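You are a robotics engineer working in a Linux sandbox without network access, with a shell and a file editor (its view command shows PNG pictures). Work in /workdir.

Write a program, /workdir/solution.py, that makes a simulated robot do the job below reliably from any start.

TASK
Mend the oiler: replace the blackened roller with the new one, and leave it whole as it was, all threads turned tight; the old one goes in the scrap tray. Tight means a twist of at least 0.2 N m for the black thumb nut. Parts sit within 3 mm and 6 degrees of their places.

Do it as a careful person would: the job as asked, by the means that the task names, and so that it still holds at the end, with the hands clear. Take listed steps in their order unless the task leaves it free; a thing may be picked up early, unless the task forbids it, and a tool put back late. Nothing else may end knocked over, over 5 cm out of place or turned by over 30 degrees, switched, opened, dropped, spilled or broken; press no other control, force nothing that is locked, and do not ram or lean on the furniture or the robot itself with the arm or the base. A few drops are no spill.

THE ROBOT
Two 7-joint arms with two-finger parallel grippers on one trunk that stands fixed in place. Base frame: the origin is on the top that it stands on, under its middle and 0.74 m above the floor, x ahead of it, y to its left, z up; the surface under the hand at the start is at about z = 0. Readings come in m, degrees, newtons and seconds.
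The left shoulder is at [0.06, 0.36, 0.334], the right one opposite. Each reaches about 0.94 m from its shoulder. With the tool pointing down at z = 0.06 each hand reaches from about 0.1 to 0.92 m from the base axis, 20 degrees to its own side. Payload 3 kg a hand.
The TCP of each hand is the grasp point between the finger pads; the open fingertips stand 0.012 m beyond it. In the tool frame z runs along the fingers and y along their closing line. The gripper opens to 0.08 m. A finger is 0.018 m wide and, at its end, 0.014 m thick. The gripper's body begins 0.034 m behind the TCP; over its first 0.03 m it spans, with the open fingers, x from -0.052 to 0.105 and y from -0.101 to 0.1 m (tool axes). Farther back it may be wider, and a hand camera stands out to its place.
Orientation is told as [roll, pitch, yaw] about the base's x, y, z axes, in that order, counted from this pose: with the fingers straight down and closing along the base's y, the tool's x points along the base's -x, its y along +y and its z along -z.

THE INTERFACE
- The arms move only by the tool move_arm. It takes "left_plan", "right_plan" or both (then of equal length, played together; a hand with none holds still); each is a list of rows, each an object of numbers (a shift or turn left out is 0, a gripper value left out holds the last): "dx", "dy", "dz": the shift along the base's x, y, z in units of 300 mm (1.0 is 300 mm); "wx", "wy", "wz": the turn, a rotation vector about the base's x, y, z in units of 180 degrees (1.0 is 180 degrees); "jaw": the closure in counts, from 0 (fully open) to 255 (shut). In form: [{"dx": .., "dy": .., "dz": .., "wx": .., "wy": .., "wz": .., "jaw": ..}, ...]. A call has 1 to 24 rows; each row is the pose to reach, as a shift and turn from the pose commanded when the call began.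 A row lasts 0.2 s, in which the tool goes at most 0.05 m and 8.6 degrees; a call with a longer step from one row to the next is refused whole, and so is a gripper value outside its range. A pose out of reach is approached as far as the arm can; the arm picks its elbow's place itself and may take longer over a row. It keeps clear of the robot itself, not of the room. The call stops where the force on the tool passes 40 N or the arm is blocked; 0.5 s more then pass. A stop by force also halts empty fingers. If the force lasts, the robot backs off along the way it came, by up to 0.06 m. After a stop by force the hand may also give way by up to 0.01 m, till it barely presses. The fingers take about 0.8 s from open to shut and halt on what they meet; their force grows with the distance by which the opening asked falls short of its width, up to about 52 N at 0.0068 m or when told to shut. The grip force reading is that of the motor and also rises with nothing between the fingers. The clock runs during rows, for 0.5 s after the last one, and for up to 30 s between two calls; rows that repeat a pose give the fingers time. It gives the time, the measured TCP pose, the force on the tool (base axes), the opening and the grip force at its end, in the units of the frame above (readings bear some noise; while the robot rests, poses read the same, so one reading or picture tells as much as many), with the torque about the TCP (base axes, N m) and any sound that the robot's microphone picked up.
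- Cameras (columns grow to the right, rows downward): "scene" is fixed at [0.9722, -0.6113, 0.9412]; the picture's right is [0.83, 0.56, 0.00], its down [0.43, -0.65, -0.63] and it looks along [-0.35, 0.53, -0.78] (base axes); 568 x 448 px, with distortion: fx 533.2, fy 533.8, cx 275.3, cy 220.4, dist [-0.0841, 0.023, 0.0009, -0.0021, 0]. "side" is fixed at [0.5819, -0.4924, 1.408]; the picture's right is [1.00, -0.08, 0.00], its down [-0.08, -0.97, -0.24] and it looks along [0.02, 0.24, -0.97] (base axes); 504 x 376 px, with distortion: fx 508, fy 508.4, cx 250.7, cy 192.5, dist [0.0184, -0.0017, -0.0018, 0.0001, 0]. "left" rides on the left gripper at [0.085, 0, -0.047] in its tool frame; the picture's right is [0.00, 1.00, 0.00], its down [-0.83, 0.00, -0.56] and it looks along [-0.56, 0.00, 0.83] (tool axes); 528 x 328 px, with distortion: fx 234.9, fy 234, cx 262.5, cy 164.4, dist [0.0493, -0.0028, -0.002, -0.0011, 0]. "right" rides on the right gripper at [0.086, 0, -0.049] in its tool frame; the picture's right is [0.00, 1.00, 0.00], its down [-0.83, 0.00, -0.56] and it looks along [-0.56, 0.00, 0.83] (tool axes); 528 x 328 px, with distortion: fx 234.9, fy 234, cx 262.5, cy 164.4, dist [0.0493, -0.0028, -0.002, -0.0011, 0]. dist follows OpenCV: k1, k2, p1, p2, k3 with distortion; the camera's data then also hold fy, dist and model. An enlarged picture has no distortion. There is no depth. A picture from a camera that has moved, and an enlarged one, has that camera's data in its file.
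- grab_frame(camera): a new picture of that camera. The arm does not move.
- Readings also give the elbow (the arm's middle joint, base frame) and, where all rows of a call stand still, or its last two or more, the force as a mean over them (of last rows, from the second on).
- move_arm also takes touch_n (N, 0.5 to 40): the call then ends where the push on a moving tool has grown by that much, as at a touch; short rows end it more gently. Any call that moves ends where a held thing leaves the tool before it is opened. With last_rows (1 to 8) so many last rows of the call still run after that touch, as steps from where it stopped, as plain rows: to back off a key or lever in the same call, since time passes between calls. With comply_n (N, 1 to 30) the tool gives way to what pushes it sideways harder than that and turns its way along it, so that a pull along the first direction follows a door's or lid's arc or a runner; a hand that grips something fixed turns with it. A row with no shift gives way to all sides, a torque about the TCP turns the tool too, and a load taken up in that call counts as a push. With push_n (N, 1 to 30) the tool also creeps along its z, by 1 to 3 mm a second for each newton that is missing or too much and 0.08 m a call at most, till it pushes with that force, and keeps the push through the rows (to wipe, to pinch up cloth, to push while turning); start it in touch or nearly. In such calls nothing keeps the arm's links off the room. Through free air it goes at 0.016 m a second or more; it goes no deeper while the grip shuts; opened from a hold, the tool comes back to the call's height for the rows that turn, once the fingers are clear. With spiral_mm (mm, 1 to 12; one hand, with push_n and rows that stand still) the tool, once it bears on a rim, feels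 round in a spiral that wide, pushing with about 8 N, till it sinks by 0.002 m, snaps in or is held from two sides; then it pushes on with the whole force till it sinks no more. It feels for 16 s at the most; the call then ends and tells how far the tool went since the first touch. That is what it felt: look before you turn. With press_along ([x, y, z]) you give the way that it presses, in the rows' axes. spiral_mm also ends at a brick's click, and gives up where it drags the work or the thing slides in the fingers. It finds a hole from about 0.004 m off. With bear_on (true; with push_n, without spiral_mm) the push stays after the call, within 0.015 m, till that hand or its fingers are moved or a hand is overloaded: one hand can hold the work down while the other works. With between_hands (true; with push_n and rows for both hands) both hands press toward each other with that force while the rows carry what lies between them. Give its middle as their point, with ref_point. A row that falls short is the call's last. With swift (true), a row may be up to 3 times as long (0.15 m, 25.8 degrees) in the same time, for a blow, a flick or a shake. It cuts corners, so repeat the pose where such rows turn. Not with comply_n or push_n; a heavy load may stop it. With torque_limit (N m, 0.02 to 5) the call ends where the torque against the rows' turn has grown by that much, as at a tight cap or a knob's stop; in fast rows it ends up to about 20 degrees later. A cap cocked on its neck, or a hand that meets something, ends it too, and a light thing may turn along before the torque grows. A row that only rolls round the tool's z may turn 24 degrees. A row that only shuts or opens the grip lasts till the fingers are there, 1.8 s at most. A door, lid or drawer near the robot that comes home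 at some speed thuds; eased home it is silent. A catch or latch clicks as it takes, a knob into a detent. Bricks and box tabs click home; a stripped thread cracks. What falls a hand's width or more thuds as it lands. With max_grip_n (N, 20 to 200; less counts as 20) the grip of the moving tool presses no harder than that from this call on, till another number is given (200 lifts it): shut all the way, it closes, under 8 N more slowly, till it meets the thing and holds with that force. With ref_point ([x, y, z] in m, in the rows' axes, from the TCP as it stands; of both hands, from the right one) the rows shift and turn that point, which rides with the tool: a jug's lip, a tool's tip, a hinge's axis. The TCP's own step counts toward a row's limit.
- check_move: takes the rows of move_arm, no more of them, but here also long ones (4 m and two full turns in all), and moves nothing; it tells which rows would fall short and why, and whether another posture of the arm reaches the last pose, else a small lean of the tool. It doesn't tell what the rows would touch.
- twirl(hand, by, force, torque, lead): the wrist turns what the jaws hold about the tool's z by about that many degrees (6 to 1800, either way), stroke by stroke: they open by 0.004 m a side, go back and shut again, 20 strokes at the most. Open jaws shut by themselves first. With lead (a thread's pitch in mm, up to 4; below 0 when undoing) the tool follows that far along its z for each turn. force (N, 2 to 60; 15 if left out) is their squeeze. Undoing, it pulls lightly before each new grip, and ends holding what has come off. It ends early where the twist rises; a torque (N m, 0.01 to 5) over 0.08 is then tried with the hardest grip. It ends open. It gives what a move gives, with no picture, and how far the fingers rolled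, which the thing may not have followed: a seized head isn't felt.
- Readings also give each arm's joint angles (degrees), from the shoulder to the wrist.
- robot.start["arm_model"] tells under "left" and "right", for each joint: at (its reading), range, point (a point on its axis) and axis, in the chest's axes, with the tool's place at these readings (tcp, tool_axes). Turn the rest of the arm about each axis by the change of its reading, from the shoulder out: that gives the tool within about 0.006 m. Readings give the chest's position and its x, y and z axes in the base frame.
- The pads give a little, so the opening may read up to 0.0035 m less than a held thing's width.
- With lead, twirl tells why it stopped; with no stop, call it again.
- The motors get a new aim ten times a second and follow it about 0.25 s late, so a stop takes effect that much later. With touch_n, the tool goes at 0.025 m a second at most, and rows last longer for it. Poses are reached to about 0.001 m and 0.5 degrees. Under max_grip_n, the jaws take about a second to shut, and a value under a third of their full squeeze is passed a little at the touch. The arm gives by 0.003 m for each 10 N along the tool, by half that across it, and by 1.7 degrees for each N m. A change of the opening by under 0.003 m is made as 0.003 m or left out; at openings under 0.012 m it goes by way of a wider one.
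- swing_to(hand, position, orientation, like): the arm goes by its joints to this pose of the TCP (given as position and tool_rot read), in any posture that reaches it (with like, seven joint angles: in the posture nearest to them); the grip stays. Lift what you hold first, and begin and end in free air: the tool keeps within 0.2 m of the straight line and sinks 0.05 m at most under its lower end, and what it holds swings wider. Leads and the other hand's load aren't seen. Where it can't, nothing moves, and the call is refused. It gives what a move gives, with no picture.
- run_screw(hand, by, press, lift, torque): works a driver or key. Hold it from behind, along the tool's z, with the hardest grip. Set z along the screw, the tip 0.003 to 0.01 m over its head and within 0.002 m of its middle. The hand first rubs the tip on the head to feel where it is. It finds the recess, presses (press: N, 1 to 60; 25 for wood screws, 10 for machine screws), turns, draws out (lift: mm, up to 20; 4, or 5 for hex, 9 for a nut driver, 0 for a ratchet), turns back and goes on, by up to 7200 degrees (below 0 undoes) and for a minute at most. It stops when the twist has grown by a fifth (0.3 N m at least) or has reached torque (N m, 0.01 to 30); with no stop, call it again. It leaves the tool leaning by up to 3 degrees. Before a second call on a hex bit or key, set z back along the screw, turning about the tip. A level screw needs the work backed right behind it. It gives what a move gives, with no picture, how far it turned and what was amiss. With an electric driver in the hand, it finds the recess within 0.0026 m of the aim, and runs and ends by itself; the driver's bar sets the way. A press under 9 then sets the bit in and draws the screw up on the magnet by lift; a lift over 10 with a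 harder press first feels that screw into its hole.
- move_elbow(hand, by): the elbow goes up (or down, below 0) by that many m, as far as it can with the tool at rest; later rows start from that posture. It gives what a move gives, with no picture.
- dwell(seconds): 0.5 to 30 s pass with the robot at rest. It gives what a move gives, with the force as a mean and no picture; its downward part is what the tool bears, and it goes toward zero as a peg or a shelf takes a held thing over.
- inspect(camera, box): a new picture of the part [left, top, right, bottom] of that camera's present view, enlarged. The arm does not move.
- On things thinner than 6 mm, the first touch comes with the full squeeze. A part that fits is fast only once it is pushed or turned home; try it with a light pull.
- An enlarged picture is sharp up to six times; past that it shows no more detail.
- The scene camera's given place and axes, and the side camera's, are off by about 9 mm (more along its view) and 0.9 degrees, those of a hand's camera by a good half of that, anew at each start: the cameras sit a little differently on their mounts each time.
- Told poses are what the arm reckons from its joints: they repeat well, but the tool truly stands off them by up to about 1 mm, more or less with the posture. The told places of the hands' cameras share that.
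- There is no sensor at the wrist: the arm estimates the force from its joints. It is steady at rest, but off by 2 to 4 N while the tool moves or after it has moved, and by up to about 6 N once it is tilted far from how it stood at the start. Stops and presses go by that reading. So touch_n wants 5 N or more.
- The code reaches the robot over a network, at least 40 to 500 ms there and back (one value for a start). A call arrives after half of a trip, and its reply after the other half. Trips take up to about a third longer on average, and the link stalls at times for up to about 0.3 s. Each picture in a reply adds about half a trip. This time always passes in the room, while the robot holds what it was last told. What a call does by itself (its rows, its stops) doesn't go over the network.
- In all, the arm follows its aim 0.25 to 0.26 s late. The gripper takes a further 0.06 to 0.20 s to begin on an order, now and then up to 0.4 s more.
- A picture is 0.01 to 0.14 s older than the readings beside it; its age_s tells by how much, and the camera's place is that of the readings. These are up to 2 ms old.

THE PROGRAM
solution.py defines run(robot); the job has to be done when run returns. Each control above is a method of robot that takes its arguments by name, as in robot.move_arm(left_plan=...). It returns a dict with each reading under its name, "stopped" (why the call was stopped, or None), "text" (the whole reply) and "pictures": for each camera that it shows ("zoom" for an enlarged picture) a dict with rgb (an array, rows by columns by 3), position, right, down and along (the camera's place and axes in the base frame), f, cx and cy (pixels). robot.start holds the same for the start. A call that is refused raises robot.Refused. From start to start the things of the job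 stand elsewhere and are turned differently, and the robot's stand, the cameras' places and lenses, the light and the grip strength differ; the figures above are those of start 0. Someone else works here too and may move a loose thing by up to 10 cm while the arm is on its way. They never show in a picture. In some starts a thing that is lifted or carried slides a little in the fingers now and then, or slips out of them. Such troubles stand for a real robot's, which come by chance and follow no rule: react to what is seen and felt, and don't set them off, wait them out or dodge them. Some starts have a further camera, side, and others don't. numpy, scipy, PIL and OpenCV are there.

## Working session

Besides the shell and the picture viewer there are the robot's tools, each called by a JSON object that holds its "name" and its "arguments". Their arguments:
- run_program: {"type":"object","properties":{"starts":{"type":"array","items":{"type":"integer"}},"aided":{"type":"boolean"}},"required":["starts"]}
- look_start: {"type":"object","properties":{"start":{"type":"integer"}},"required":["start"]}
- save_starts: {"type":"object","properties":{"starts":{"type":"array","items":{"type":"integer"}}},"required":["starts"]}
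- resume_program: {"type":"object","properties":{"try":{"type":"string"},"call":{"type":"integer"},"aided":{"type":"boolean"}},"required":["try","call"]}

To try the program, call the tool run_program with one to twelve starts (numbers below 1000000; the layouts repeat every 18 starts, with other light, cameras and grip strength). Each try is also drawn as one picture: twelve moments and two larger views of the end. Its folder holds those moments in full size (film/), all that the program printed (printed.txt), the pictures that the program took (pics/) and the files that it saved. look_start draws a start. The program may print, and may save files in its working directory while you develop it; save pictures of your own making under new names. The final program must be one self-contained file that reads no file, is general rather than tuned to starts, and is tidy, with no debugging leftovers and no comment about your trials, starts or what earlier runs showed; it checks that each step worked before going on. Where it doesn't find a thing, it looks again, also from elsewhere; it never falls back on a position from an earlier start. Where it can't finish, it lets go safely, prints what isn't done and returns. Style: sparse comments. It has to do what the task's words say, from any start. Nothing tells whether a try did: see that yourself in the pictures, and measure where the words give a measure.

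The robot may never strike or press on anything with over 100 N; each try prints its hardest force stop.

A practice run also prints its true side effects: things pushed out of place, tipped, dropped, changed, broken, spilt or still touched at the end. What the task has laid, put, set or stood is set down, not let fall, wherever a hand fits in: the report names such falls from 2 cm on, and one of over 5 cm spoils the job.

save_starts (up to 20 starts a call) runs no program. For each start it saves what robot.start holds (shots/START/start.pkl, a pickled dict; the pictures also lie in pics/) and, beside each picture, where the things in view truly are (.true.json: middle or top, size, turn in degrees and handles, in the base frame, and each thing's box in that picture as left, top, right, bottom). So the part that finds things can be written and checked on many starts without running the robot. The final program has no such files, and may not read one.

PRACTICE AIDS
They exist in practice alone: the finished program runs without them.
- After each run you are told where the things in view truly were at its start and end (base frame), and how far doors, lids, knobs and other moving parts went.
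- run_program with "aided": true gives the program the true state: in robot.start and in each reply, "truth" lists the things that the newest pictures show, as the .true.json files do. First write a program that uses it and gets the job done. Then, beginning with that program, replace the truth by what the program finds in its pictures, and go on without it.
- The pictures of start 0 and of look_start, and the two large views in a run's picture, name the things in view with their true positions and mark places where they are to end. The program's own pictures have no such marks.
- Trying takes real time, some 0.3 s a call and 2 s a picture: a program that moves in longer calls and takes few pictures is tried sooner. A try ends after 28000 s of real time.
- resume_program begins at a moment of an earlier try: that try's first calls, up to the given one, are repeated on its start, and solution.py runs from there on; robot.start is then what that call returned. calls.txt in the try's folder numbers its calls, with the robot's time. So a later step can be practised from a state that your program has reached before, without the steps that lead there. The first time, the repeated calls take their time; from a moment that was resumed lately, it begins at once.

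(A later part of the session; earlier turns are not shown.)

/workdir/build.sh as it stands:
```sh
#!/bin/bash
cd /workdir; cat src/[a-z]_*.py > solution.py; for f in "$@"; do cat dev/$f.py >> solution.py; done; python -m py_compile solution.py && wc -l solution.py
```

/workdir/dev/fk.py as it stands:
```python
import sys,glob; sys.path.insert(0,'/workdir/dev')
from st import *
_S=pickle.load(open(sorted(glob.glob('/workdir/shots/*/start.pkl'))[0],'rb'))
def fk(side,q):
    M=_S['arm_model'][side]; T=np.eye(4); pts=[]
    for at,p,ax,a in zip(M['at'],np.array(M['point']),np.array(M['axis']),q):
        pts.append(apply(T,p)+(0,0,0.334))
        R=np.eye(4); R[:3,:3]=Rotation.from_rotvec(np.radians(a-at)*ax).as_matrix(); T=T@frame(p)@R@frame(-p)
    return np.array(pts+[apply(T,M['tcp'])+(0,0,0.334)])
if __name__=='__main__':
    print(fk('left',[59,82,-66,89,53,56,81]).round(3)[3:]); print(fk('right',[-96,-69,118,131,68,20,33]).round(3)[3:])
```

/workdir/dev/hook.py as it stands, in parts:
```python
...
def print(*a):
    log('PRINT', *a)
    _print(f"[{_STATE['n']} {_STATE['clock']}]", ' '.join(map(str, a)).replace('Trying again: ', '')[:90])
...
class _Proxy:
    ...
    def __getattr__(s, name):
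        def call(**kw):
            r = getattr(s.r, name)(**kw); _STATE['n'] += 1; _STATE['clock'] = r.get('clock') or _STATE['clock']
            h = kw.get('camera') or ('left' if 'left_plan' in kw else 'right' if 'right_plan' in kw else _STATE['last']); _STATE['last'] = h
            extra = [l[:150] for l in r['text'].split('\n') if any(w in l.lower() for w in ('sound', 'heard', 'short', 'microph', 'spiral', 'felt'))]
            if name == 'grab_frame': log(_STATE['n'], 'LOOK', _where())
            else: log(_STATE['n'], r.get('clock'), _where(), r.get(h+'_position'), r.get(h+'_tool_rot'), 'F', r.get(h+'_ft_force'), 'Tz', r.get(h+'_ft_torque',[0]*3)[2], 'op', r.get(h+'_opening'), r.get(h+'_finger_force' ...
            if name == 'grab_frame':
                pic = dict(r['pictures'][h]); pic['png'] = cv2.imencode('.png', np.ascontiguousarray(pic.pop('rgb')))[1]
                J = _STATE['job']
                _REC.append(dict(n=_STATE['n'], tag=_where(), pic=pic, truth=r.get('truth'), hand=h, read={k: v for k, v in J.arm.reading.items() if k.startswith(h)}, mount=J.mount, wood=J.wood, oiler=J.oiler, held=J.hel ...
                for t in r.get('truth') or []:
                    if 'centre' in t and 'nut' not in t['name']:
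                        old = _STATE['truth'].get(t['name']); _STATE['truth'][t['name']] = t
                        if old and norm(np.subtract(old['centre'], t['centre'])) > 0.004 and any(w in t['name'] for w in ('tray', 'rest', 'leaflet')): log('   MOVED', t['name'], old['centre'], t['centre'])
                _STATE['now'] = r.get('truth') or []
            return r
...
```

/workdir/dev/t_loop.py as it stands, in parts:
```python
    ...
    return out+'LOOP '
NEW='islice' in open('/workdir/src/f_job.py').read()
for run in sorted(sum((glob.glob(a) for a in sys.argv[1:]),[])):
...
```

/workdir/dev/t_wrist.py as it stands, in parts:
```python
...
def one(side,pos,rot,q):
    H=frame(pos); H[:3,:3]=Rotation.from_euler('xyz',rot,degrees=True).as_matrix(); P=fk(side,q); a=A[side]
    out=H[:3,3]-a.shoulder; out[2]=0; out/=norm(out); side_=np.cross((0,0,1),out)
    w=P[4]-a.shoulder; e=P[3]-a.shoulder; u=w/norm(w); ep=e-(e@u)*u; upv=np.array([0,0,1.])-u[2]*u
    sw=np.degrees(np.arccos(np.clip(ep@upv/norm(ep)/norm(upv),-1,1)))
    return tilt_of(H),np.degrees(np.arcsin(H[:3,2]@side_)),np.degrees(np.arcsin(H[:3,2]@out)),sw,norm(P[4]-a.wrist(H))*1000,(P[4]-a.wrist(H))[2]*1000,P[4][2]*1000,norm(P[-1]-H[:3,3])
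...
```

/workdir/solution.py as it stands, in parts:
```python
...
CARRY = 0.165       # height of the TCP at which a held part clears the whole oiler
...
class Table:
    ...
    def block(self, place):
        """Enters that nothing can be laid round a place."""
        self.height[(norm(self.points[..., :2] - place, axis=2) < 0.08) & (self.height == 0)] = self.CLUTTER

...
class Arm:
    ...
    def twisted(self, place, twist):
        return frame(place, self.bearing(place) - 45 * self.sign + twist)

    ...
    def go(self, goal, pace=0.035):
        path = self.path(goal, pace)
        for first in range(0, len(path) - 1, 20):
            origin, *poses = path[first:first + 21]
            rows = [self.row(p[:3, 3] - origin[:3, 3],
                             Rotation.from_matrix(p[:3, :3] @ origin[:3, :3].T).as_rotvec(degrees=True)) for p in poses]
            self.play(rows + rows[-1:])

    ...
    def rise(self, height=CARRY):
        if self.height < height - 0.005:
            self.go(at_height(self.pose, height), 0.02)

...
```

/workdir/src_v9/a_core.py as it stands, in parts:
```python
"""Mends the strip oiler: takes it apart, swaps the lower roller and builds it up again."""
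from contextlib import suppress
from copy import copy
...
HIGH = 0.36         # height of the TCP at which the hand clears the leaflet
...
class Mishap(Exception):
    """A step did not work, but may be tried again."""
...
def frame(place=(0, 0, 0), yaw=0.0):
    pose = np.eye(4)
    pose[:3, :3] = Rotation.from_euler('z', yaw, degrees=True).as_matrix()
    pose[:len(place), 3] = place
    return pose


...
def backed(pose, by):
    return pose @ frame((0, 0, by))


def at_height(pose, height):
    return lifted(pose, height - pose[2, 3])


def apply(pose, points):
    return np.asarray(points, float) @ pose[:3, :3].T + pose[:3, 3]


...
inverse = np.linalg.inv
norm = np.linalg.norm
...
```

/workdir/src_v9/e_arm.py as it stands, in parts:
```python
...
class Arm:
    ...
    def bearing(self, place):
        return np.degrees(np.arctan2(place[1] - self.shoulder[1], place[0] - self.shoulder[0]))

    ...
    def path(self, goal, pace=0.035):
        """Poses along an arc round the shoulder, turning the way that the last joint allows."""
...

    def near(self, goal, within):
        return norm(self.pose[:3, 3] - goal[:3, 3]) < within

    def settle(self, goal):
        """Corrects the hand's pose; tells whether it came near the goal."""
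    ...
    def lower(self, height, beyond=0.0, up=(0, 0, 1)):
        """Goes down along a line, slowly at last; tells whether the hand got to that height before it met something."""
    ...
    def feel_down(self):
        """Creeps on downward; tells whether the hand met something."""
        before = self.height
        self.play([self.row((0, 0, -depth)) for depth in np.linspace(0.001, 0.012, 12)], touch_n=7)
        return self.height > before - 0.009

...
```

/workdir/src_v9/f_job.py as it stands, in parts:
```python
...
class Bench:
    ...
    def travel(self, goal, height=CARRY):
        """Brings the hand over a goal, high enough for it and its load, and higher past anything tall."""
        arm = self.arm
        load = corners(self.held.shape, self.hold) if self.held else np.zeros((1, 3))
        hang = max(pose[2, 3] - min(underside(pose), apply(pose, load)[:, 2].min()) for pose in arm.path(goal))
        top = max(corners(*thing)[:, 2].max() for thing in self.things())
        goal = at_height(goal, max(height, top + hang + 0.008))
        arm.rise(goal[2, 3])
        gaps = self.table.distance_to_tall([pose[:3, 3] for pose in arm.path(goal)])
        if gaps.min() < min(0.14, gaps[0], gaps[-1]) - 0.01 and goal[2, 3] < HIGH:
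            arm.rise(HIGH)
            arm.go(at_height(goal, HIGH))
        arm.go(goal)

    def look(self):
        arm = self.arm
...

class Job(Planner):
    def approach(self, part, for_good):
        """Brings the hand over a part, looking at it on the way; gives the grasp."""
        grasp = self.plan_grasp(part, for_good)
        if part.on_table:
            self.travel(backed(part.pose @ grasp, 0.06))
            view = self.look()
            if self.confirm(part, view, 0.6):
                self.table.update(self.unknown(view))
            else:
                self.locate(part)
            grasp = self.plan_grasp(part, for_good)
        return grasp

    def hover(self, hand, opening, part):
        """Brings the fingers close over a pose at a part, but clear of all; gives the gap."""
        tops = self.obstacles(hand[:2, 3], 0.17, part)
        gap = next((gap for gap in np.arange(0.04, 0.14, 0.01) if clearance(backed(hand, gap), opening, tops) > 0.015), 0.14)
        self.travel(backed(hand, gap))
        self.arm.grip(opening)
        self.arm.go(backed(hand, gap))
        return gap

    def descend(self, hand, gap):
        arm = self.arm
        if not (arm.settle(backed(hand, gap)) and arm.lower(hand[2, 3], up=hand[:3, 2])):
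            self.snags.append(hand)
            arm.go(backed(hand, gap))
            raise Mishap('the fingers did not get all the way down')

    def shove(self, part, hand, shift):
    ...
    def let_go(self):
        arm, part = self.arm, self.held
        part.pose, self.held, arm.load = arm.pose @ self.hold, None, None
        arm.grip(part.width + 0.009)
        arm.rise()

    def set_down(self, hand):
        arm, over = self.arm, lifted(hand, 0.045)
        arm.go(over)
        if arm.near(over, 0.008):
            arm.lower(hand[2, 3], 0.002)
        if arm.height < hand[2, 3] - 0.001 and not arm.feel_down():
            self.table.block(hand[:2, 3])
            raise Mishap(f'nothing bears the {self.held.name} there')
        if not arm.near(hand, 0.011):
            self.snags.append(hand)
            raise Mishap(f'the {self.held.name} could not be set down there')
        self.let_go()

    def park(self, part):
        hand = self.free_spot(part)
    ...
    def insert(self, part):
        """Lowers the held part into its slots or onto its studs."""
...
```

```bash
cd /workdir && cat > /tmp/t.py <<'EOF'
import sys; sys.path.insert(0,'/workdir/dev')
from t_wrist import *
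for f in ('runs/041_start220/log.txt','runs/041_start229/log.txt','runs/041_start232/log.txt'):
    out=[];last=None
    for l in open(f):
        m=re.match(r'(\d+) \S+ (\S+) (\[.*?\]) (\[.*?\]) F.*J (\[.*?\])',l)
        if not m: continue
        pos,rot,q=map(eval,m.groups()[2:]); r=min((one(s,pos,rot,q) for s in A),key=lambda r:r[-1])
        if last is None or abs(r[3]-last)>9: out.append(f"{m[1]}:{m[2].split('>')[-2]}:{r[3]:.0f}/t{r[0]:.0f}/j{q[6]}"); last=r[3]
    print(' '.join(out)[:900]); print()
EOF
python /tmp/t.py; grep -h -i "blocked" runs/021_start80/log.txt runs/028_start109/log.txt | sed -E 's/F .* J/J/' | cut -c1-230
```

```text
1:rise:1/t0/j34 2:use_arm:23/t0/j-8 3:use_arm:0/t0/j1 67:unscrew:27/t0/j-158 68:unscrew:3/t0/j87 69:unscrew:27/t0/j-158 70:unscrew:4/t0/j86 71:unscrew:25/t0/j-159 72:unscrew:4/t0/j86 73:unscrew:25/t0/j-159 74:unscrew:5/t0/j86 75:unscrew:25/t0/j-159 76:unscrew:4/t0/j86 77:unscrew:25/t0/j-159 78:unscrew:4/t0/j86 79:unscrew:25/t0/j-159 80:unscrew:4/t0/j86 81:unscrew:24/t0/j-159 90:travel:9/t0/j-58 99:travel:0/t0/j-78 105:travel:14/t0/j-145 112:travel:2/t0/j-12 157:travel:18/t16/j20 164:travel:7/t3/j-119 183:travel:16/t0/j-170 190:descend:7/t0/j-64 284:insert:17/t0/j-165 316:tighten:7/t0/j-75

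1:rise:2/t0/j18 2:use_arm:12/t0/j-16 3:use_arm:0/t0/j-1 61:unscrew:21/t0/j-161 62:unscrew:8/t0/j83 63:unscrew:20/t0/j-162 64:unscrew:8/t0/j83 65:unscrew:20/t0/j-162 66:unscrew:8/t0/j83 67:unscrew:21/t0/j-162 68:unscrew:8/t0/j83 69:unscrew:21/t0/j-162 70:unscrew:8/t0/j83 71:unscrew:21/t0/j-162 72:unscrew:8/t0/j84 73:unscrew:20/t0/j-162 74:unscrew:8/t0/j84 75:unscrew:21/t0/j-162 78:unscrew:7/t0/j84 79:unscrew:21/t0/j-162 88:travel:7/t0/j-61 158:travel:23/t15/j-143 176:travel:6/t1/j-34 194:insert:15/t0/j-142 203:travel:0/t0/j-116 204:travel:16/t0/j-98 216:rise:1/t0/j-116 218:travel:14/t1/j-145 238:travel:3/t0/j8 281:travel:18/t0/j-164 295:tighten:8/t0/j83 296:tighten:20/t0/j-163 297:tighten:9/t0/j82 298:tighten:20/t0/j-162 299:tighten:8/t0/j83 300:tighten:21/t0/j-162 301:tighten:8/t0/j83 302:tighten:21/t0/j-162 303:tighten:8/t0/j82 304:tighten:21/t0/j-162 305:tighten:8/t0/j83 306:tighten:21

1:rise:1/t0/j22 2:use_arm:15/t0/j-13 3:use_arm:4/t0/j8 60:unscrew:31/t0/j-148 61:unscrew:4/t0/j96 62:unscrew:32/t0/j-148 63:unscrew:4/t0/j95 64:unscrew:31/t0/j-149 65:unscrew:4/t0/j95 66:unscrew:31/t0/j-149 67:unscrew:4/t0/j95 68:unscrew:32/t0/j-149 69:unscrew:4/t0/j95 70:unscrew:31/t0/j-149 71:unscrew:4/t0/j95 72:unscrew:31/t0/j-150 73:unscrew:4/t0/j95 74:unscrew:30/t0/j-150 81:travel:14/t0/j-76 98:set_down:26/t0/j-69 104:hover:16/t0/j-46 112:set_down:7/t0/j-11 115:rise:22/t0/j-15 125:travel:41/t0/j31 131:travel:16/t0/j8 142:travel:27/t0/j65 144:travel:5/t0/j-5 150:travel:14/t0/j-171 158:travel:50/t0/j-47 172:travel:35/t0/j-98 174:travel:56/t0/j5 191:travel:19/t0/j-144 201:travel:31/t1/j-200 211:travel:48/t0/j-33 221:travel:61/t0/j26 232:travel:50/t0/j-15 251:travel:29/t0/j-94 273:travel:16/t0/j-197 288:tighten:55/t0/j48 289:tighten:18/t0/j-201 290:tighten:55/t0/j48 291:tighten:19/t0/j-

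198 472.1 put_in>park>set_down>lower [0.5956, -0.3384, 0.0741] [0.4, -37.5, -56.3] J [-96, -69, 118, 132, 68, 20, 33] STOP stopped in row 3 (right hand): the arm was blocked; the commanded pose is now the measured one
199 473.2 put_in>park>set_down>lower [0.5964, -0.3379, 0.0738] [0.5, -37.5, -56.4] J [-96, -69, 118, 131, 68, 20, 33] STOP stopped in row 2 (right hand): the arm was blocked (forearm on something outside); the commanded pose is no
357 764.2 fasten>put_in>pick>take>descend>lower [0.7328, 0.3204, 0.025] [-2.6, -26.3, 93.8] J [59, 82, -66, 89, 53, 56, 81] STOP stopped in row 17 (left hand): the arm was blocked (forearm on something outside); the commanded pose
358 766.1 fasten>put_in>pick>take>descend>lower [0.7359, 0.3191, 0.0244] [-3.4, -25.9, 93.9] J [59, 82, -66, 89, 53, 56, 80] STOP stopped in row 6 (left hand): the arm was blocked (forearm on something outside); the commanded pose
```

```bash
cd /workdir && ./build.sh && cat >> solution.py <<'EOF'


def run(robot):
    arm = Arm(robot, 'right')
    def show(tag): print(tag, arm.reading['clock'], arm.reading['right_position'], arm.reading['right_tool_rot'], arm.reading['right_joint angles'], arm.reading['right_elbow'], arm.reading['stopped'])
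    low = arm.pose
    arm.rise(); show('risen')
    arm.reading = robot.move_elbow(hand='right', by=0.3); show('elbow'); print(arm.reading['text'][:300])
    try:
        arm.reading = robot.move_elbow(hand='right', by=0.3); show('again'); print(arm.reading['text'][:200])
    except robot.Refused as e: print('refused', e)
    arm.go(low); show('low')
    arm.rise(); arm.go(arm.twisted((0.55, -0.2, CARRY), 135)); show('twist')
    arm.reading = robot.move_elbow(hand='right', by=0.3); show('elbow')
    arm.go(arm.twisted((0.55, -0.2, CARRY), -135)); show('twist')
    arm.reading = robot.move_elbow(hand='right', by=0.3); show('elbow')
EOF
```

```text
1517 solution.py
```

{"name": "resume_program", "arguments": {"try": "runs/048_start340", "call": 269}}

```text
start 340: the program ran to its end; ended at 587 s after 11 calls; force stops 0; side effects: none; picture: runs/050_start340/film.png
truly, at the start (base frame, m): new roller middle [0.606, -0.243, 0.015], turned -17.0 degrees; yellow upper roller middle [0.5, -0.145, 0.06], turned 0.0 degrees; red wick bar middle [0.5, -0.145, 0.082], turned 0.0 degrees; oiler bridge middle [0.5, -0.145, 0.115], turned 0.0 degrees; black thumb nut middle [0.443, -0.163, 0.107], turned 0.0 degrees; black thumb nut middle [0.557, -0.127, 0.107], turned 0.0 degrees; blackened roller middle [0.5, -0.145, 0.03], turned 0.0 degrees; scrap tray top [0.765, -0.03, 0.004], turned 0.0 degrees; oiler leaflet middle [0.517, 0.198, 0.133], turned -8.0 degrees; scrap tray middle [0.765, -0.03, 0.015], turned 0.0 degrees
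truly, at the end (base frame, m): 
risen 558.9 [0.553, -0.3364, 0.1645] [-1.3, -27.2, -87.0] [-86.4, -77.4, 94.4, 131.2, 59.0, 63.5, 58.9] [0.1232, -0.046, 0.3971] None
elbow 561.2 [0.5538, -0.3364, 0.1646] [-1.1, -27.3, -87.1] [-111.0, -18.1, 120.5, 135.5, -17.5, 41.2, 111.3] [0.176, -0.2569, 0.621] None
clock: 561.2
left_position: [0.3803, 0.4993, 0.4502]
left_tool_rot: [0.0, -0.1, 0.0]
left_ft_force: [0.0, 1.3, -1.4]
left_ft_torque: [-0.04, -0.16, -0.1]
left_opening: 0.0799
left_finger_force: 0.0
left_joint angles: [-1.7, -40.2, -16.1, 136.7, -10.4, 82.5, -12.8]
left_elbow: [-0.0838, 0.3779, 0.626
again 562.4 [0.5537, -0.3366, 0.1646] [-1.1, -27.3, -87.2] [-119.6, -14.7, 128.9, 135.1, -23.3, 42.6, 115.5] [0.1801, -0.278, 0.6259] None
clock: 562.4
left_position: [0.3802, 0.4994, 0.4502]
left_tool_rot: [0.0, 0.0, 0.0]
left_ft_force: [0.0, 1.3, -1.3]
left_ft_torque: [-0.04, -0.16, -0.1]
left_opening: 0.0799
left_finger_force: 0.1
lef
low 564.0 [0.5539, -0.3362, 0.0581] [-1.3, -27.2, -87.0] [-116.6, -38.9, 129.8, 134.3, 6.4, 27.7, 99.5] [0.224, -0.174, 0.5471] None
twist 575.4 [0.5498, -0.1994, 0.1648] [-0.1, 0.0, -161.6] [-124.5, -12.0, 143.1, 133.9, 12.1, 37.2, -188.8] [0.1751, -0.2811, 0.6291] None
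elbow 576.6 [0.55, -0.1996, 0.1648] [-0.1, -0.1, -161.8] [-124.5, -12.0, 143.1, 133.8, 12.1, 37.2, -188.8] [0.1751, -0.2811, 0.6291] None
twist 584.9 [0.5501, -0.1999, 0.1647] [0.1, 0.1, -71.9] [-86.0, -40.1, 102.9, 130.4, 52.3, 52.7, 54.6] [0.1253, -0.1369, 0.5642] None
elbow 586.9 [0.5502, -0.1997, 0.1652] [0.2, 0.0, -71.9] [-130.9, -11.0, 149.4, 134.1, 9.4, 36.7, 83.3] [0.177, -0.2891, 0.6309] None
```

```bash
cd /workdir && ./build.sh && cmp solution.py final_v4.py
```

```text
1517 solution.py
```

```bash
cd /workdir && python - <<'EOF'
p='src/e_arm.py'; s=open(p).read()
s=s.replace('''    def near(self, goal, within):''','''    def raise_elbow(self):
        """Brings the elbow back up if it has wandered aside, which lets the forearm hang low."""
        plane = frame(self.shoulder, self.bearing(backed(self.pose, 0.21)[:2, 3]))
        if abs(apply(inverse(plane), self.reading[self.side + '_elbow'])[1]) > 0.12:
            with suppress(self.robot.Refused):
                self.reading = self.robot.move_elbow(hand=self.side, by=0.3)

    def near(self, goal, within):''')
open(p,'w').write(s)
p='src/a_core.py'; s=open(p).read()
s=s.replace('from contextlib import suppress','from contextlib import contextmanager, suppress'); open(p,'w').write(s)
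p='src/f_job.py'; s=open(p).read()
s=s.replace('''            arm.go(at_height(goal, HIGH))
        arm.go(goal)
''','''            arm.go(at_height(goal, HIGH))
        arm.go(goal)
        arm.raise_elbow()
''')
s=s.replace('''class Job(Planner):
''','''class Job(Planner):
    @contextmanager
    def trying(self, hand):
        """Remembers a pose as a snag if the way to it goes wrong."""
        try:
            yield
        except Mishap:
            self.snags.append(hand)
            raise

''')
s=s.replace('''        self.arm.go(backed(hand, gap))
        return gap
''','''        with self.trying(hand):
            self.arm.go(backed(hand, gap))
        self.arm.raise_elbow()
        return gap
''')
s=s.replace('''        if not (arm.settle(backed(hand, gap)) and arm.lower(hand[2, 3], up=hand[:3, 2])):
            self.snags.append(hand)
            arm.go(backed(hand, gap))
            raise Mishap('the fingers did not get all the way down')
''','''        with self.trying(hand):
            if not (arm.settle(backed(hand, gap)) and arm.lower(hand[2, 3], up=hand[:3, 2])):
                arm.go(backed(hand, gap))
                raise Mishap('the fingers did not get all the way down')
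''')
old=s[s.index("        arm.go(over)\n"):s.index("        self.let_go()\n\n    def park")]
s=s.replace(old,'''        with self.trying(hand):
            arm.go(over)
            arm.raise_elbow()
            if arm.near(over, 0.008):
                arm.lower(hand[2, 3], 0.002)
            if arm.height < hand[2, 3] - 0.001 and not arm.feel_down():
                self.table.block(hand[:2, 3])
                raise Mishap(f'nothing bears the {self.held.name} there')
            if not arm.near(hand, 0.011):
                raise Mishap(f'the {self.held.name} could not be set down there')
''')
open(p,'w').write(s)
p='dev/hook.py'; s=open(p).read()
s=s.replace("h = kw.get('camera') or","h = kw.get('camera') or kw.get('hand') or"); open(p,'w').write(s)
EOF
./build.sh; diff final_v4.py solution.py | head -90; cat > /tmp/t.py <<'EOF'
import sys; sys.path.insert(0,'/workdir/dev')
from t_wrist import *
for q in ([-90.6,-81.7,107.7,128.6,69.1,55.8,60.3],[-116.6,-38.9,129.8,134.3,6.4,27.7,99.5]):
    P=fk('right',q); print(P[4].round(3),norm(P[4]-(0.5,-0.145,0.138)).round(3),np.round(one('right',[0.5542,-0.3363,0.0582],[-1.2,-27.2,-87.1],q)))
EOF
python /tmp/t.py
```

```text
1537 solution.py
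2c2
< from contextlib import suppress
---
> from contextlib import contextmanager, suppress
715a716,722
>     def raise_elbow(self):
>         """Brings the elbow back up if it has wandered aside, which lets the forearm hang low."""
>         plane = frame(self.shoulder, self.bearing(backed(self.pose, 0.21)[:2, 3]))
>         if abs(apply(inverse(plane), self.reading[self.side + '_elbow'])[1]) > 0.12:
>             with suppress(self.robot.Refused):
>                 self.reading = self.robot.move_elbow(hand=self.side, by=0.3)
> 
887a895
>         arm.raise_elbow()
1226a1235,1243
>     @contextmanager
>     def trying(self, hand):
>         """Remembers a pose as a snag if the way to it goes wrong."""
>         try:
>             yield
>         except Mishap:
>             self.snags.append(hand)
>             raise
> 
1246c1263,1265
<         self.arm.go(backed(hand, gap))
---
>         with self.trying(hand):
>             self.arm.go(backed(hand, gap))
>         self.arm.raise_elbow()
1251,1254c1270,1273
<         if not (arm.settle(backed(hand, gap)) and arm.lower(hand[2, 3], up=hand[:3, 2])):
<             self.snags.append(hand)
<             arm.go(backed(hand, gap))
<             raise Mishap('the fingers did not get all the way down')
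---
>         with self.trying(hand):
>             if not (arm.settle(backed(hand, gap)) and arm.lower(hand[2, 3], up=hand[:3, 2])):
>                 arm.go(backed(hand, gap))
>                 raise Mishap('the fingers did not get all the way down')
1341,1349c1360,1369
<         arm.go(over)
<         if arm.near(over, 0.008):
<             arm.lower(hand[2, 3], 0.002)
<         if arm.height < hand[2, 3] - 0.001 and not arm.feel_down():
<             self.table.block(hand[:2, 3])
<             raise Mishap(f'nothing bears the {self.held.name} there')
<         if not arm.near(hand, 0.011):
<             self.snags.append(hand)
<             raise Mishap(f'the {self.held.name} could not be set down there')
---
>         with self.trying(hand):
>             arm.go(over)
>             arm.raise_elbow()
>             if arm.near(over, 0.008):
>                 arm.lower(hand[2, 3], 0.002)
>             if arm.height < hand[2, 3] - 0.001 and not arm.feel_down():
>                 self.table.block(hand[:2, 3])
>                 raise Mishap(f'nothing bears the {self.held.name} there')
>             if not arm.near(hand, 0.011):
>                 raise Mishap(f'the {self.held.name} could not be set down there')
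[ 0.475 -0.206  0.224] 0.108 [ 27.  27.   1.  76.  66. -33. 224.   0.]
[ 0.468 -0.258  0.25 ] 0.163 [ 27.  27.   1.  29.   8.  -6. 250.   0.]
```

```bash
cd /workdir && ./build.sh hook inject && cp -r src src_v10
```

```text
1666 solution.py
```

{"name": "run_program", "arguments": {"starts": [340,232,100,80,109,345], "aided": true}}

```text
start 340: the program ran to its end; ended at 1651 s after 586 calls; force stops 0; side effects: none; picture: runs/051_start340/film.png
truly, at the start (base frame, m): new roller middle [0.606, -0.243, 0.015], turned -17.0 degrees; yellow upper roller middle [0.5, -0.145, 0.06], turned 0.0 degrees; red wick bar middle [0.5, -0.145, 0.082], turned 0.0 degrees; oiler bridge middle [0.5, -0.145, 0.115], turned 0.0 degrees; black thumb nut middle [0.443, -0.163, 0.107], turned 0.0 degrees; black thumb nut middle [0.557, -0.127, 0.107], turned 0.0 degrees; blackened roller middle [0.5, -0.145, 0.03], turned 0.0 degrees; scrap tray top [0.765, -0.03, 0.004], turned 0.0 degrees; oiler leaflet middle [0.517, 0.198, 0.133], turned -8.0 degrees; scrap tray middle [0.765, -0.03, 0.015], turned 0.0 degrees
truly, at the end (base frame, m): new roller middle [0.605, -0.255, 0.015], turned -5.0 degrees; yellow upper roller middle [0.5, -0.145, 0.06], turned 0.0 degrees; red wick bar middle [0.5, -0.145, 0.082], turned 0.0 degrees; oiler bridge middle [0.66, -0.171, 0.02], turned 6.0 degrees; black thumb nut middle [0.413, -0.222, 0.007], turned -117.0 degrees; black thumb nut middle [0.499, -0.294, 0.007], turned -83.0 degrees; blackened roller middle [0.5, -0.145, 0.03], turned 0.0 degrees; scrap tray top [0.765, -0.03, 0.004], turned 0.0 degrees; wooden roller rest middle [0.745, -0.159, 0.016], turned 0.0 degrees; scrap tray middle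 [0.765, -0.03, 0.015], turned 0.0 degrees; oiler leaflet middle [0.517, 0.198, 0.133], turned -8.0 degrees
[50 122.8] the part slipped out of the fingers
[69 173.3] the first thumb nut first had to be pushed into the open
[90 223.8] the part slipped out of the fingers
[139 347.2] the part slipped out of the fingers
[167 449.3] the bridge first had to be pushed into the open
[186 512.0] the bridge first had to be pushed into the open
[206 581.1] the bridge first had to be pushed into the open
[226 651.4] the bridge first had to be pushed into the open
[247 718.0] the bridge first had to be pushed into the open
[268 776.7] the fingers did not get all the way down
[286 825.1] the fingers did not get all the way down
[306 887.9] the bridge first had to be pushed into the open
[325 943.2] the fingers did not get all the way down
[342 989.5] the fingers did not get all the way down
[363 1040.4] the fingers did not get all the way down
[381 1080.8] the fingers did not get all the way down
[400 1128.7] the fingers did not get all the way down
[417 1176.9] the fingers did not get all the way down
[438 1227.9] the fingers did not get all the way down
[457 1277.2] the fingers did not get all the way down
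[474 1332.0] the fingers did not get all the way down
[493 1382.0] the fingers did not get all the way down
[510 1438.1] the fingers did not get all the way down
[529 1488.7] the fingers did not get all the way down
[547 1539.3] the fingers did not get all the way down
[565 1593.8] the fingers did not get all the way down
[584 1646.6] the fingers did not get all the way down
[584 1646.6] Stopped, as too many tries with the bridge. Not done: take off the bridge, take off the wi
end 586 1650.8

start 232: the program ran to its end; ended at 607 s after 234 calls; force stops 0; side effects: none; picture: runs/051_start232/film.png
truly, at the start (base frame, m): new roller middle [0.606, -0.243, 0.015], turned -17.0 degrees; yellow upper roller middle [0.5, -0.145, 0.06], turned 0.0 degrees; red wick bar middle [0.5, -0.145, 0.082], turned 0.0 degrees; oiler bridge middle [0.5, -0.145, 0.115], turned 0.0 degrees; black thumb nut middle [0.443, -0.163, 0.107], turned 0.0 degrees; black thumb nut middle [0.557, -0.127, 0.107], turned 0.0 degrees; blackened roller middle [0.5, -0.145, 0.03], turned 0.0 degrees; scrap tray top [0.765, -0.03, 0.004], turned 0.0 degrees; oiler leaflet middle [0.517, 0.198, 0.133], turned -8.0 degrees; scrap tray middle [0.765, -0.03, 0.015], turned 0.0 degrees
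truly, at the end (base frame, m): new roller middle [0.598, -0.271, 0.015], turned -17.0 degrees; yellow upper roller middle [0.5, -0.145, 0.06], turned 0.0 degrees; red wick bar middle [0.5, -0.145, 0.082], turned 0.0 degrees; oiler bridge middle [0.604, -0.219, 0.023], turned 42.0 degrees; black thumb nut middle [0.485, -0.295, 0.007], turned -178.0 degrees; black thumb nut middle [0.545, -0.325, 0.007], turned -37.0 degrees; blackened roller middle [0.5, -0.145, 0.03], turned 0.0 degrees; scrap tray top [0.765, -0.03, 0.004], turned 0.0 degrees; grey parts tray middle [0.235, -0.075, 0.008], turned 0.0 degrees; oiler leaflet middle [0.517, 0.198, 0.133], turned -8.0 degrees; wooden roller rest middle [0.766, -0.133, 0.016], turned -18.0 degrees; scrap tray middle [0.765, -0.03, 0.015], turned 0.0 degrees
[92 218.3] the part slipped out of the fingers
[232 585.8] Stopped, as the bridge was not found. Not done: take off the bridge, take off the wick bar
end 234 607.4

start 100: the program ran to its end; ended at 2899 s after 913 calls; force stops 3, the hardest at 44 N; side effects: wj oiler wick was dropped, not set down; wj oiler old was dropped, not set down; picture: runs/051_start100/film.png
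truly, at the start (base frame, m): new roller middle [0.608, -0.248, 0.015], turned -175.0 degrees; yellow upper roller middle [0.5, -0.145, 0.06], turned 0.0 degrees; oiler bridge middle [0.5, -0.145, 0.115], turned 0.0 degrees; black thumb nut middle [0.443, -0.163, 0.107], turned 0.0 degrees; black thumb nut middle [0.557, -0.127, 0.107], turned 0.0 degrees; blackened roller middle [0.5, -0.145, 0.03], turned 0.0 degrees; scrap tray top [0.765, -0.03, 0.004], turned 0.0 degrees; oiler leaflet middle [0.422, 0.22, 0.133], turned 14.0 degrees; scrap tray middle [0.765, -0.03, 0.015], turned 0.0 degrees; wooden roller rest middle [0.74, -0.16, 0.016], turned 0.0 degrees
truly, at the end (base frame, m): new roller middle [0.499, -0.145, 0.03], turned -180.0 degrees; yellow upper roller middle [0.499, -0.145, 0.06], turned 0.0 degrees; red wick bar middle [0.548, -0.084, 0.008], turned 4.0 degrees; oiler bridge middle [0.59, -0.324, 0.023], turned 0.0 degrees; black thumb nut middle [0.515, 0.02, 0.007], turned 144.0 degrees; black thumb nut middle [0.464, -0.295, 0.007], turned 179.0 degrees; blackened roller middle [0.756, -0.029, 0.019], turned 0.0 degrees; scrap tray top [0.765, -0.03, 0.004], turned 0.0 degrees; wooden roller rest middle [0.74, -0.16, 0.016], turned 0.0 degrees; scrap tray middle [0.765, -0.03, 0.015], turned 0.0 degrees; oiler leaflet middle [0.422, 0.22, 0.133], turned 14.0 degrees
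[52 137.8] the part slipped out of the fingers
[117 324.7] the part slipped out of the fingers
[137 388.4] the second thumb nut first had to be pushed into the open
[160 451.6] the second thumb nut first had to be pushed into the open
[240 663.0] the part slipped out of the fingers
[261 721.8] the part slipped out of the fingers
[294 806.2] the part slipped out of the fingers
[317 851.8] the part slipped out of the fingers
[399 1042.5] the wick bar first had to be pushed into the open
[421 1101.3] the part slipped out of the fingers
[443 1176.9] the fingers did not get all the way down
[464 1256.1] the fingers did not get all the way down
[487 1334.5] the fingers did not get all the way down
[508 1410.5] the fingers did not get all the way down
[530 1484.0] the fingers did not get all the way down
[553 1564.7] the fingers did not get all the way down
[576 1643.1] the fingers did not get all the way down
[600 1733.3] the fingers did not get all the way down
[621 1816.9] the fingers did not get all the way down
[643 1898.9] the fingers did not get all the way down
[664 1981.8] the fingers did not get all the way down
[686 2066.8] the fingers did not get all the way down
[708 2145.5] the fingers did not get all the way down
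[729 2233.6] the fingers did not get all the way down
[751 2320.5] the fingers did not get all the way down
[773 2401.1] the fingers did not get all the way down
[797 2489.8] the fingers did not get all the way down
[819 2576.4] the fingers did not get all the way down
[841 2656.7] the fingers did not get all the way down
[864 2734.9] the fingers did not get all the way down
[887 2811.0] the fingers did not get all the way down
[911 2894.8] the fingers did not get all the way down
[911 2894.8] Stopped, as too many tries with the wick bar. Not done: put in the wick bar, put in the br
end 913 2899.1

start 80: the program ran to its end; ended at 1051 s after 481 calls; force stops 0; side effects: none; picture: runs/051_start80/film.png
truly, at the start (base frame, m): new roller middle [0.581, -0.211, 0.015], turned -11.0 degrees; yellow upper roller middle [0.55, -0.145, 0.06], turned 0.0 degrees; oiler bridge middle [0.55, -0.145, 0.115], turned 0.0 degrees; black thumb nut middle [0.493, -0.163, 0.107], turned 0.0 degrees; black thumb nut middle [0.607, -0.127, 0.107], turned 0.0 degrees; blackened roller middle [0.55, -0.145, 0.03], turned 0.0 degrees; scrap tray top [0.815, -0.03, 0.004], turned 0.0 degrees; oiler leaflet middle [0.465, 0.169, 0.133], turned 0.0 degrees; wooden roller rest middle [0.79, -0.16, 0.016], turned 0.0 degrees
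truly, at the end (base frame, m): new roller middle [0.55, -0.145, 0.03], turned 180.0 degrees; yellow upper roller middle [0.549, -0.145, 0.06], turned 0.0 degrees; oiler bridge middle [0.55, -0.145, 0.115], turned 0.0 degrees; black thumb nut middle [0.493, -0.163, 0.113], turned -114.0 degrees; black thumb nut middle [0.607, -0.127, 0.113], turned -84.0 degrees; blackened roller middle [0.804, -0.028, 0.019], turned 0.0 degrees; scrap tray top [0.815, -0.03, 0.004], turned 0.0 degrees; grey parts tray middle [0.285, -0.075, 0.008], turned 0.0 degrees; oiler leaflet middle [0.465, 0.169, 0.133], turned 0.0 degrees; wooden roller rest middle [0.79, -0.16, 0.016], turned 0.0 degrees
[78 215.0] the part slipped out of the fingers
[137 348.0] the part slipped out of the fingers
[184 456.6] the part slipped out of the fingers
[240 571.2] the part slipped out of the fingers
[286 657.9] the part slipped out of the fingers
[332 739.2] the part slipped out of the fingers
[380 840.6] the part slipped out of the fingers
[406 908.1] the part slipped out of the fingers
end 481 1051.3

start 109: the program ran to its end; ended at 1332 s after 573 calls; force stops 1, the hardest at 40 N; side effects: none; picture: runs/051_start109/film.png
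truly, at the start (base frame, m): new roller middle [0.371, 0.229, 0.015], turned -165.0 degrees; yellow upper roller middle [0.6, 0.145, 0.06], turned 180.0 degrees; red wick bar middle [0.6, 0.145, 0.082], turned 180.0 degrees; oiler bridge middle [0.6, 0.145, 0.115], turned 180.0 degrees; black thumb nut middle [0.657, 0.163, 0.107], turned 180.0 degrees; black thumb nut middle [0.543, 0.127, 0.107], turned 180.0 degrees; blackened roller middle [0.6, 0.145, 0.03], turned 180.0 degrees; scrap tray top [0.335, 0.03, 0.004], turned 180.0 degrees; oiler leaflet middle [0.517, -0.231, 0.133], turned 174.0 degrees; scrap tray middle [0.335, 0.03, 0.015], turned 180.0 degrees; wooden roller rest middle [0.36, 0.16, 0.016], turned 180.0 degrees
truly, at the end (base frame, m): new roller middle [0.601, 0.145, 0.03], turned -180.0 degrees; yellow upper roller middle [0.601, 0.145, 0.06], turned -180.0 degrees; red wick bar middle [0.601, 0.145, 0.082], turned -180.0 degrees; oiler bridge middle [0.601, 0.145, 0.115], turned 179.0 degrees; black thumb nut middle [0.657, 0.163, 0.113], turned 143.0 degrees; black thumb nut middle [0.543, 0.127, 0.113], turned -1.0 degrees; blackened roller middle [0.336, 0.028, 0.019], turned 180.0 degrees; scrap tray top [0.335, 0.03, 0.004], turned 180.0 degrees; wooden roller rest middle [0.36, 0.16, 0.016], turned 180.0 degrees; scrap tray middle [0.335, 0.03, 0.015], turned 180.0 degrees; oiler leaflet middle [0.517, -0.231, 0.133], turned 174.0 degrees; grey parts tray middle [0.865, 0.075, 0.008], turned 180.0 degrees
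[50 130.0] the part slipped out of the fingers
[68 167.7] stopped in row 3 (left hand): the force on the tool passed its limit at 40 N (the readings
[120 305.9] the part slipped out of the fingers
[154 391.3] the part slipped out of the fingers
[200 544.7] the wick bar first had to be rolled off its side
[220 599.4] the part slipped out of the fingers
[280 720.8] the part slipped out of the fingers
[324 804.4] the part slipped out of the fingers
[367 889.5] the part slipped out of the fingers
[410 982.6] the part slipped out of the fingers
[432 1041.9] the part slipped out of the fingers
[474 1130.2] the part slipped out of the fingers
[522 1242.7] the part slipped out of the fingers
end 573 1331.7

start 345: the program ran to its end; ended at 1361 s after 596 calls; force stops 5, the hardest at 40 N; side effects: none; picture: runs/051_start345/film.png
truly, at the start (base frame, m): new roller middle [0.351, 0.293, 0.015], turned 75.0 degrees; yellow upper roller middle [0.6, 0.145, 0.06], turned -180.0 degrees; red wick bar middle [0.6, 0.145, 0.082], turned -180.0 degrees; oiler bridge middle [0.6, 0.145, 0.115], turned 180.0 degrees; black thumb nut middle [0.657, 0.163, 0.107], turned -180.0 degrees; black thumb nut middle [0.543, 0.127, 0.107], turned -180.0 degrees; blackened roller middle [0.6, 0.145, 0.03], turned -180.0 degrees; scrap tray top [0.419, 0.05, 0.004], turned -178.0 degrees; oiler leaflet middle [0.608, -0.196, 0.133], turned 170.0 degrees; wooden roller rest middle [0.447, 0.318, 0.016], turned -150.0 degrees; scrap tray middle [0.419, 0.05, 0.015], turned -178.0 degrees
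truly, at the end (base frame, m): new roller middle [0.351, 0.293, 0.015], turned 75.0 degrees; yellow upper roller middle [0.6, 0.145, 0.06], turned -180.0 degrees; red wick bar middle [0.6, 0.145, 0.082], turned -180.0 degrees; oiler bridge middle [0.769, 0.206, 0.025], turned 50.0 degrees; black thumb nut middle [0.72, 0.281, 0.007], turned 75.0 degrees; black thumb nut middle [0.583, 0.267, 0.007], turned -43.0 degrees; blackened roller middle [0.6, 0.145, 0.03], turned -180.0 degrees; scrap tray top [0.419, 0.05, 0.004], turned -178.0 degrees; grey parts tray middle [0.865, 0.075, 0.008], turned 180.0 degrees; wooden roller rest middle [0.447, 0.318, 0.016], turned -150.0 degrees
[82 217.0] the part slipped out of the fingers
[131 320.3] the part slipped out of the fingers
[167 419.3] the fingers did not get all the way down
[186 463.9] the fingers did not get all the way down
[205 507.5] the fingers did not get all the way down
[224 551.7] the fingers did not get all the way down
[244 597.7] the fingers did not get all the way down
[262 640.4] the fingers did not get all the way down
[283 687.0] the fingers did not get all the way down
[302 732.4] the fingers did not get all the way down
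[321 774.5] the fingers did not get all the way down
[341 818.8] the fingers did not get all the way down
[363 860.4] the fingers did not get all the way down
[382 896.3] the fingers did not get all the way down
[400 935.9] the fingers did not get all the way down
[421 980.6] the fingers did not get all the way down
[443 1020.6] the fingers did not get all the way down
[461 1061.8] the fingers did not get all the way down
[479 1111.8] the fingers did not get all the way down
[501 1155.4] the fingers did not get all the way down
[520 1198.2] the fingers did not get all the way down
[541 1239.6] the fingers did not get all the way down
[559 1283.5] the fingers did not get all the way down
[576 1315.7] the fingers did not get all the way down
[594 1356.5] the fingers did not get all the way down
[594 1356.5] Stopped, as too many tries with the bridge. Not done: take off the bridge, take off the wi
end 596 1360.9
```

```bash
cd /workdir && ./build.sh >/dev/null; for r in runs/051*; do echo $r $(grep -c raise_elbow $r/log.txt) blocked $(grep -c -i blocked $r/log.txt); done; cat > /tmp/t.py <<'EOF'
import sys; sys.path.insert(0,'/workdir/dev')
from t_wrist import *
rows=[];mv=[]
for f in sorted(glob.glob('runs/051*/log.txt')):
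    prev=None
    for l in open(f):
        m=re.match(r'(\d+) \S+ (\S+) (\[.*?\]) (\[.*?\]) F.*J (\[.*?\])',l)
        if not m: continue
        pos,rot,q=map(eval,m.groups()[2:]); r=min((one(s,pos,rot,q) for s in A),key=lambda r:r[-1])
        if m[2].endswith('raise_elbow'): mv.append((norm(np.subtract(pos,prev[0]))*1000,prev[1],r[3],q[6],abs(q[2])))
        if pos[2]<0.1: rows.append(r)
        prev=pos,r[3]
R=np.array(rows); print('swivel',np.percentile(R[:,3],[50,95,100]).round(),'err',np.percentile(R[:,4],[50,95,100]).round(),'dz',np.percentile(R[:,5],[0,5]).round())
print(len(mv),'moved mm, swivel before, after, j7, |j3|'); print(np.percentile(mv,[0,50,95,100],axis=0).round(1))
EOF
python /tmp/t.py
```

```text
runs/051_start100 3 blocked 0
runs/051_start109 3 blocked 0
runs/051_start232 5 blocked 0
runs/051_start340 6 blocked 0
runs/051_start345 9 blocked 0
runs/051_start80 14 blocked 0
swivel [11. 33. 46.] err [ 26. 163. 170.] dz [-28.  -8.]
40 moved mm, swivel before, after, j7, |j3|
[[ 1.00e-01  2.21e+01  2.50e+00 -2.10e+02  5.00e+00]
 [ 5.00e-01  3.11e+01  1.11e+01 -9.15e+01  4.15e+01]
 [ 1.20e+00  4.43e+01  3.44e+01  8.02e+01  1.58e+02]
 [ 1.50e+00  5.20e+01  3.45e+01  1.18e+02  1.62e+02]]
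```

```bash
cd /workdir && f() { grep -E "DROPPED|IDENT|GRASP|SHOVE|lower|raise_elbow|LOCATE" runs/051_start$1/log.txt | sed -E 's/take_off>|put_in>|pick>|take>//g; s/Tz.* J/J/; s/STOP stopped in //; s/\((right|left) hand\): //' | awk -v a="$2" '$0~a{p=1} p' | head -$3 | cut -c1-190; echo; }; f 345 "DROPPED bridge" 17; f 232 "DROPPED bridge" 7
```

```text
DROPPED bridge row 3
LOCATE bridge call 132
   IDENT bridge 0.31 [596.9, 143.6, 96.4, -3.8, 1.9, 0.5] tilt 4 err [-175.0, -65.1, 84.5] -49.5 true [0.769, 0.206, 0.025] 136
158 383.2 locate>examine>circle>travel>raise_elbow [0.754, 0.2151, 0.211] [-0.1, -0.1, 168.5] F [0.4, 0.3, 1.5] J [6, 35, 7, 86, -5, 59, -177] 
   IDENT bridge 0.79 [779.6, 196.1, 40.9, -136.0, 0.2, 50.3] tilt 136 err [-0.9, -0.6, 1.5] 0.3 true [0.769, 0.206, 0.025] 136
   GRASP bridge [-0.0, -1.8, 28.1, 180.0, 75.0, 89.7] hand [763.5, 209.3, 21.9, -0.0, -31.0, -39.5]
   SHOVE bridge None
165 417.0 descend>lower [0.7433, 0.2266, 0.0666] [-0.5, -31.1, -39.3] F [0.9, 0.2, 1.0] J [8, 42, 6, 104, 60, 12, -84] row 10 the force on the tool changed by as much as was asked; the comma
166 418.1 descend>lower [0.7434, 0.2265, 0.0666] [-0.5, -31.1, -39.2] F [0.4, 1.5, 1.1] J [8, 42, 6, 104, 59, 12, -84] row 2 the force on the tool changed by as much as was asked; the comman
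LOCATE bridge call 169
   IDENT bridge 0.81 [779.7, 196.2, 41.0, -135.9, 0.1, 50.3] tilt 136 err [-0.7, -0.7, 1.4] 0.3 true [0.769, 0.206, 0.025] 136
   GRASP bridge [-0.0, -1.7, 28.2, 180.0, 75.0, 89.8] hand [763.6, 209.5, 21.9, 0.0, -30.9, -39.5]
   SHOVE bridge None
184 461.5 descend>lower [0.7426, 0.2261, 0.0668] [-0.6, -30.8, -39.3] F [-0.6, -0.3, 0.1] J [13, 42, 0, 104, 65, 15, -87] row 10 the force on the tool passed its limit at 40 N (the readings 
185 462.6 descend>lower [0.7439, 0.2263, 0.0665] [-0.6, -30.8, -39.3] F [-1.1, -0.1, 0.4] J [13, 42, 0, 103, 65, 15, -86] row 2 the force on the tool changed by as much as was asked; the com
LOCATE bridge call 188
   IDENT bridge 0.82 [779.7, 196.2, 41.1, -135.9, 0.1, 50.3] tilt 136 err [-0.7, -0.8, 1.4] 0.3 true [0.769, 0.206, 0.025] 136

DROPPED bridge row 3
LOCATE bridge call 93
96 224.8 locate>examine>circle>travel>raise_elbow [0.6652, -0.2634, 0.2101] [0.2, -0.4, -170.8] F [0.8, -3.2, -0.2] J [-19, 22, 30, 111, -14, 51, -170] 
   IDENT bridge 0.27 [531.8, -207.3, 89.8, -108.8, 0.7, 0.2] tilt 109 err [-72.9, -66.2, 13.0] -41.8 true [0.604, -0.219, 0.023] 180
   IDENT bridge 0.1 [506.5, -147.6, 91.2, 13.2, -11.8, -4.8] tilt 18 err [-87.0, 81.4, 94.1] -46.8 true [0.604, -0.219, 0.023] 180
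   IDENT bridge 0.14 [504.1, -147.3, 90.1, 3.9, -7.5, -3.5] tilt 8 err [-94.4, 70.7, 98.5] -45.5 true [0.604, -0.219, 0.023] 180
   IDENT bridge 0.04 [660.6, -266.2, 127.0, -0.0, -6.4, 40.4] tilt 6 err [24.1, -72.7, 124.9] -1.6 true [0.604, -0.219, 0.023] 180
```

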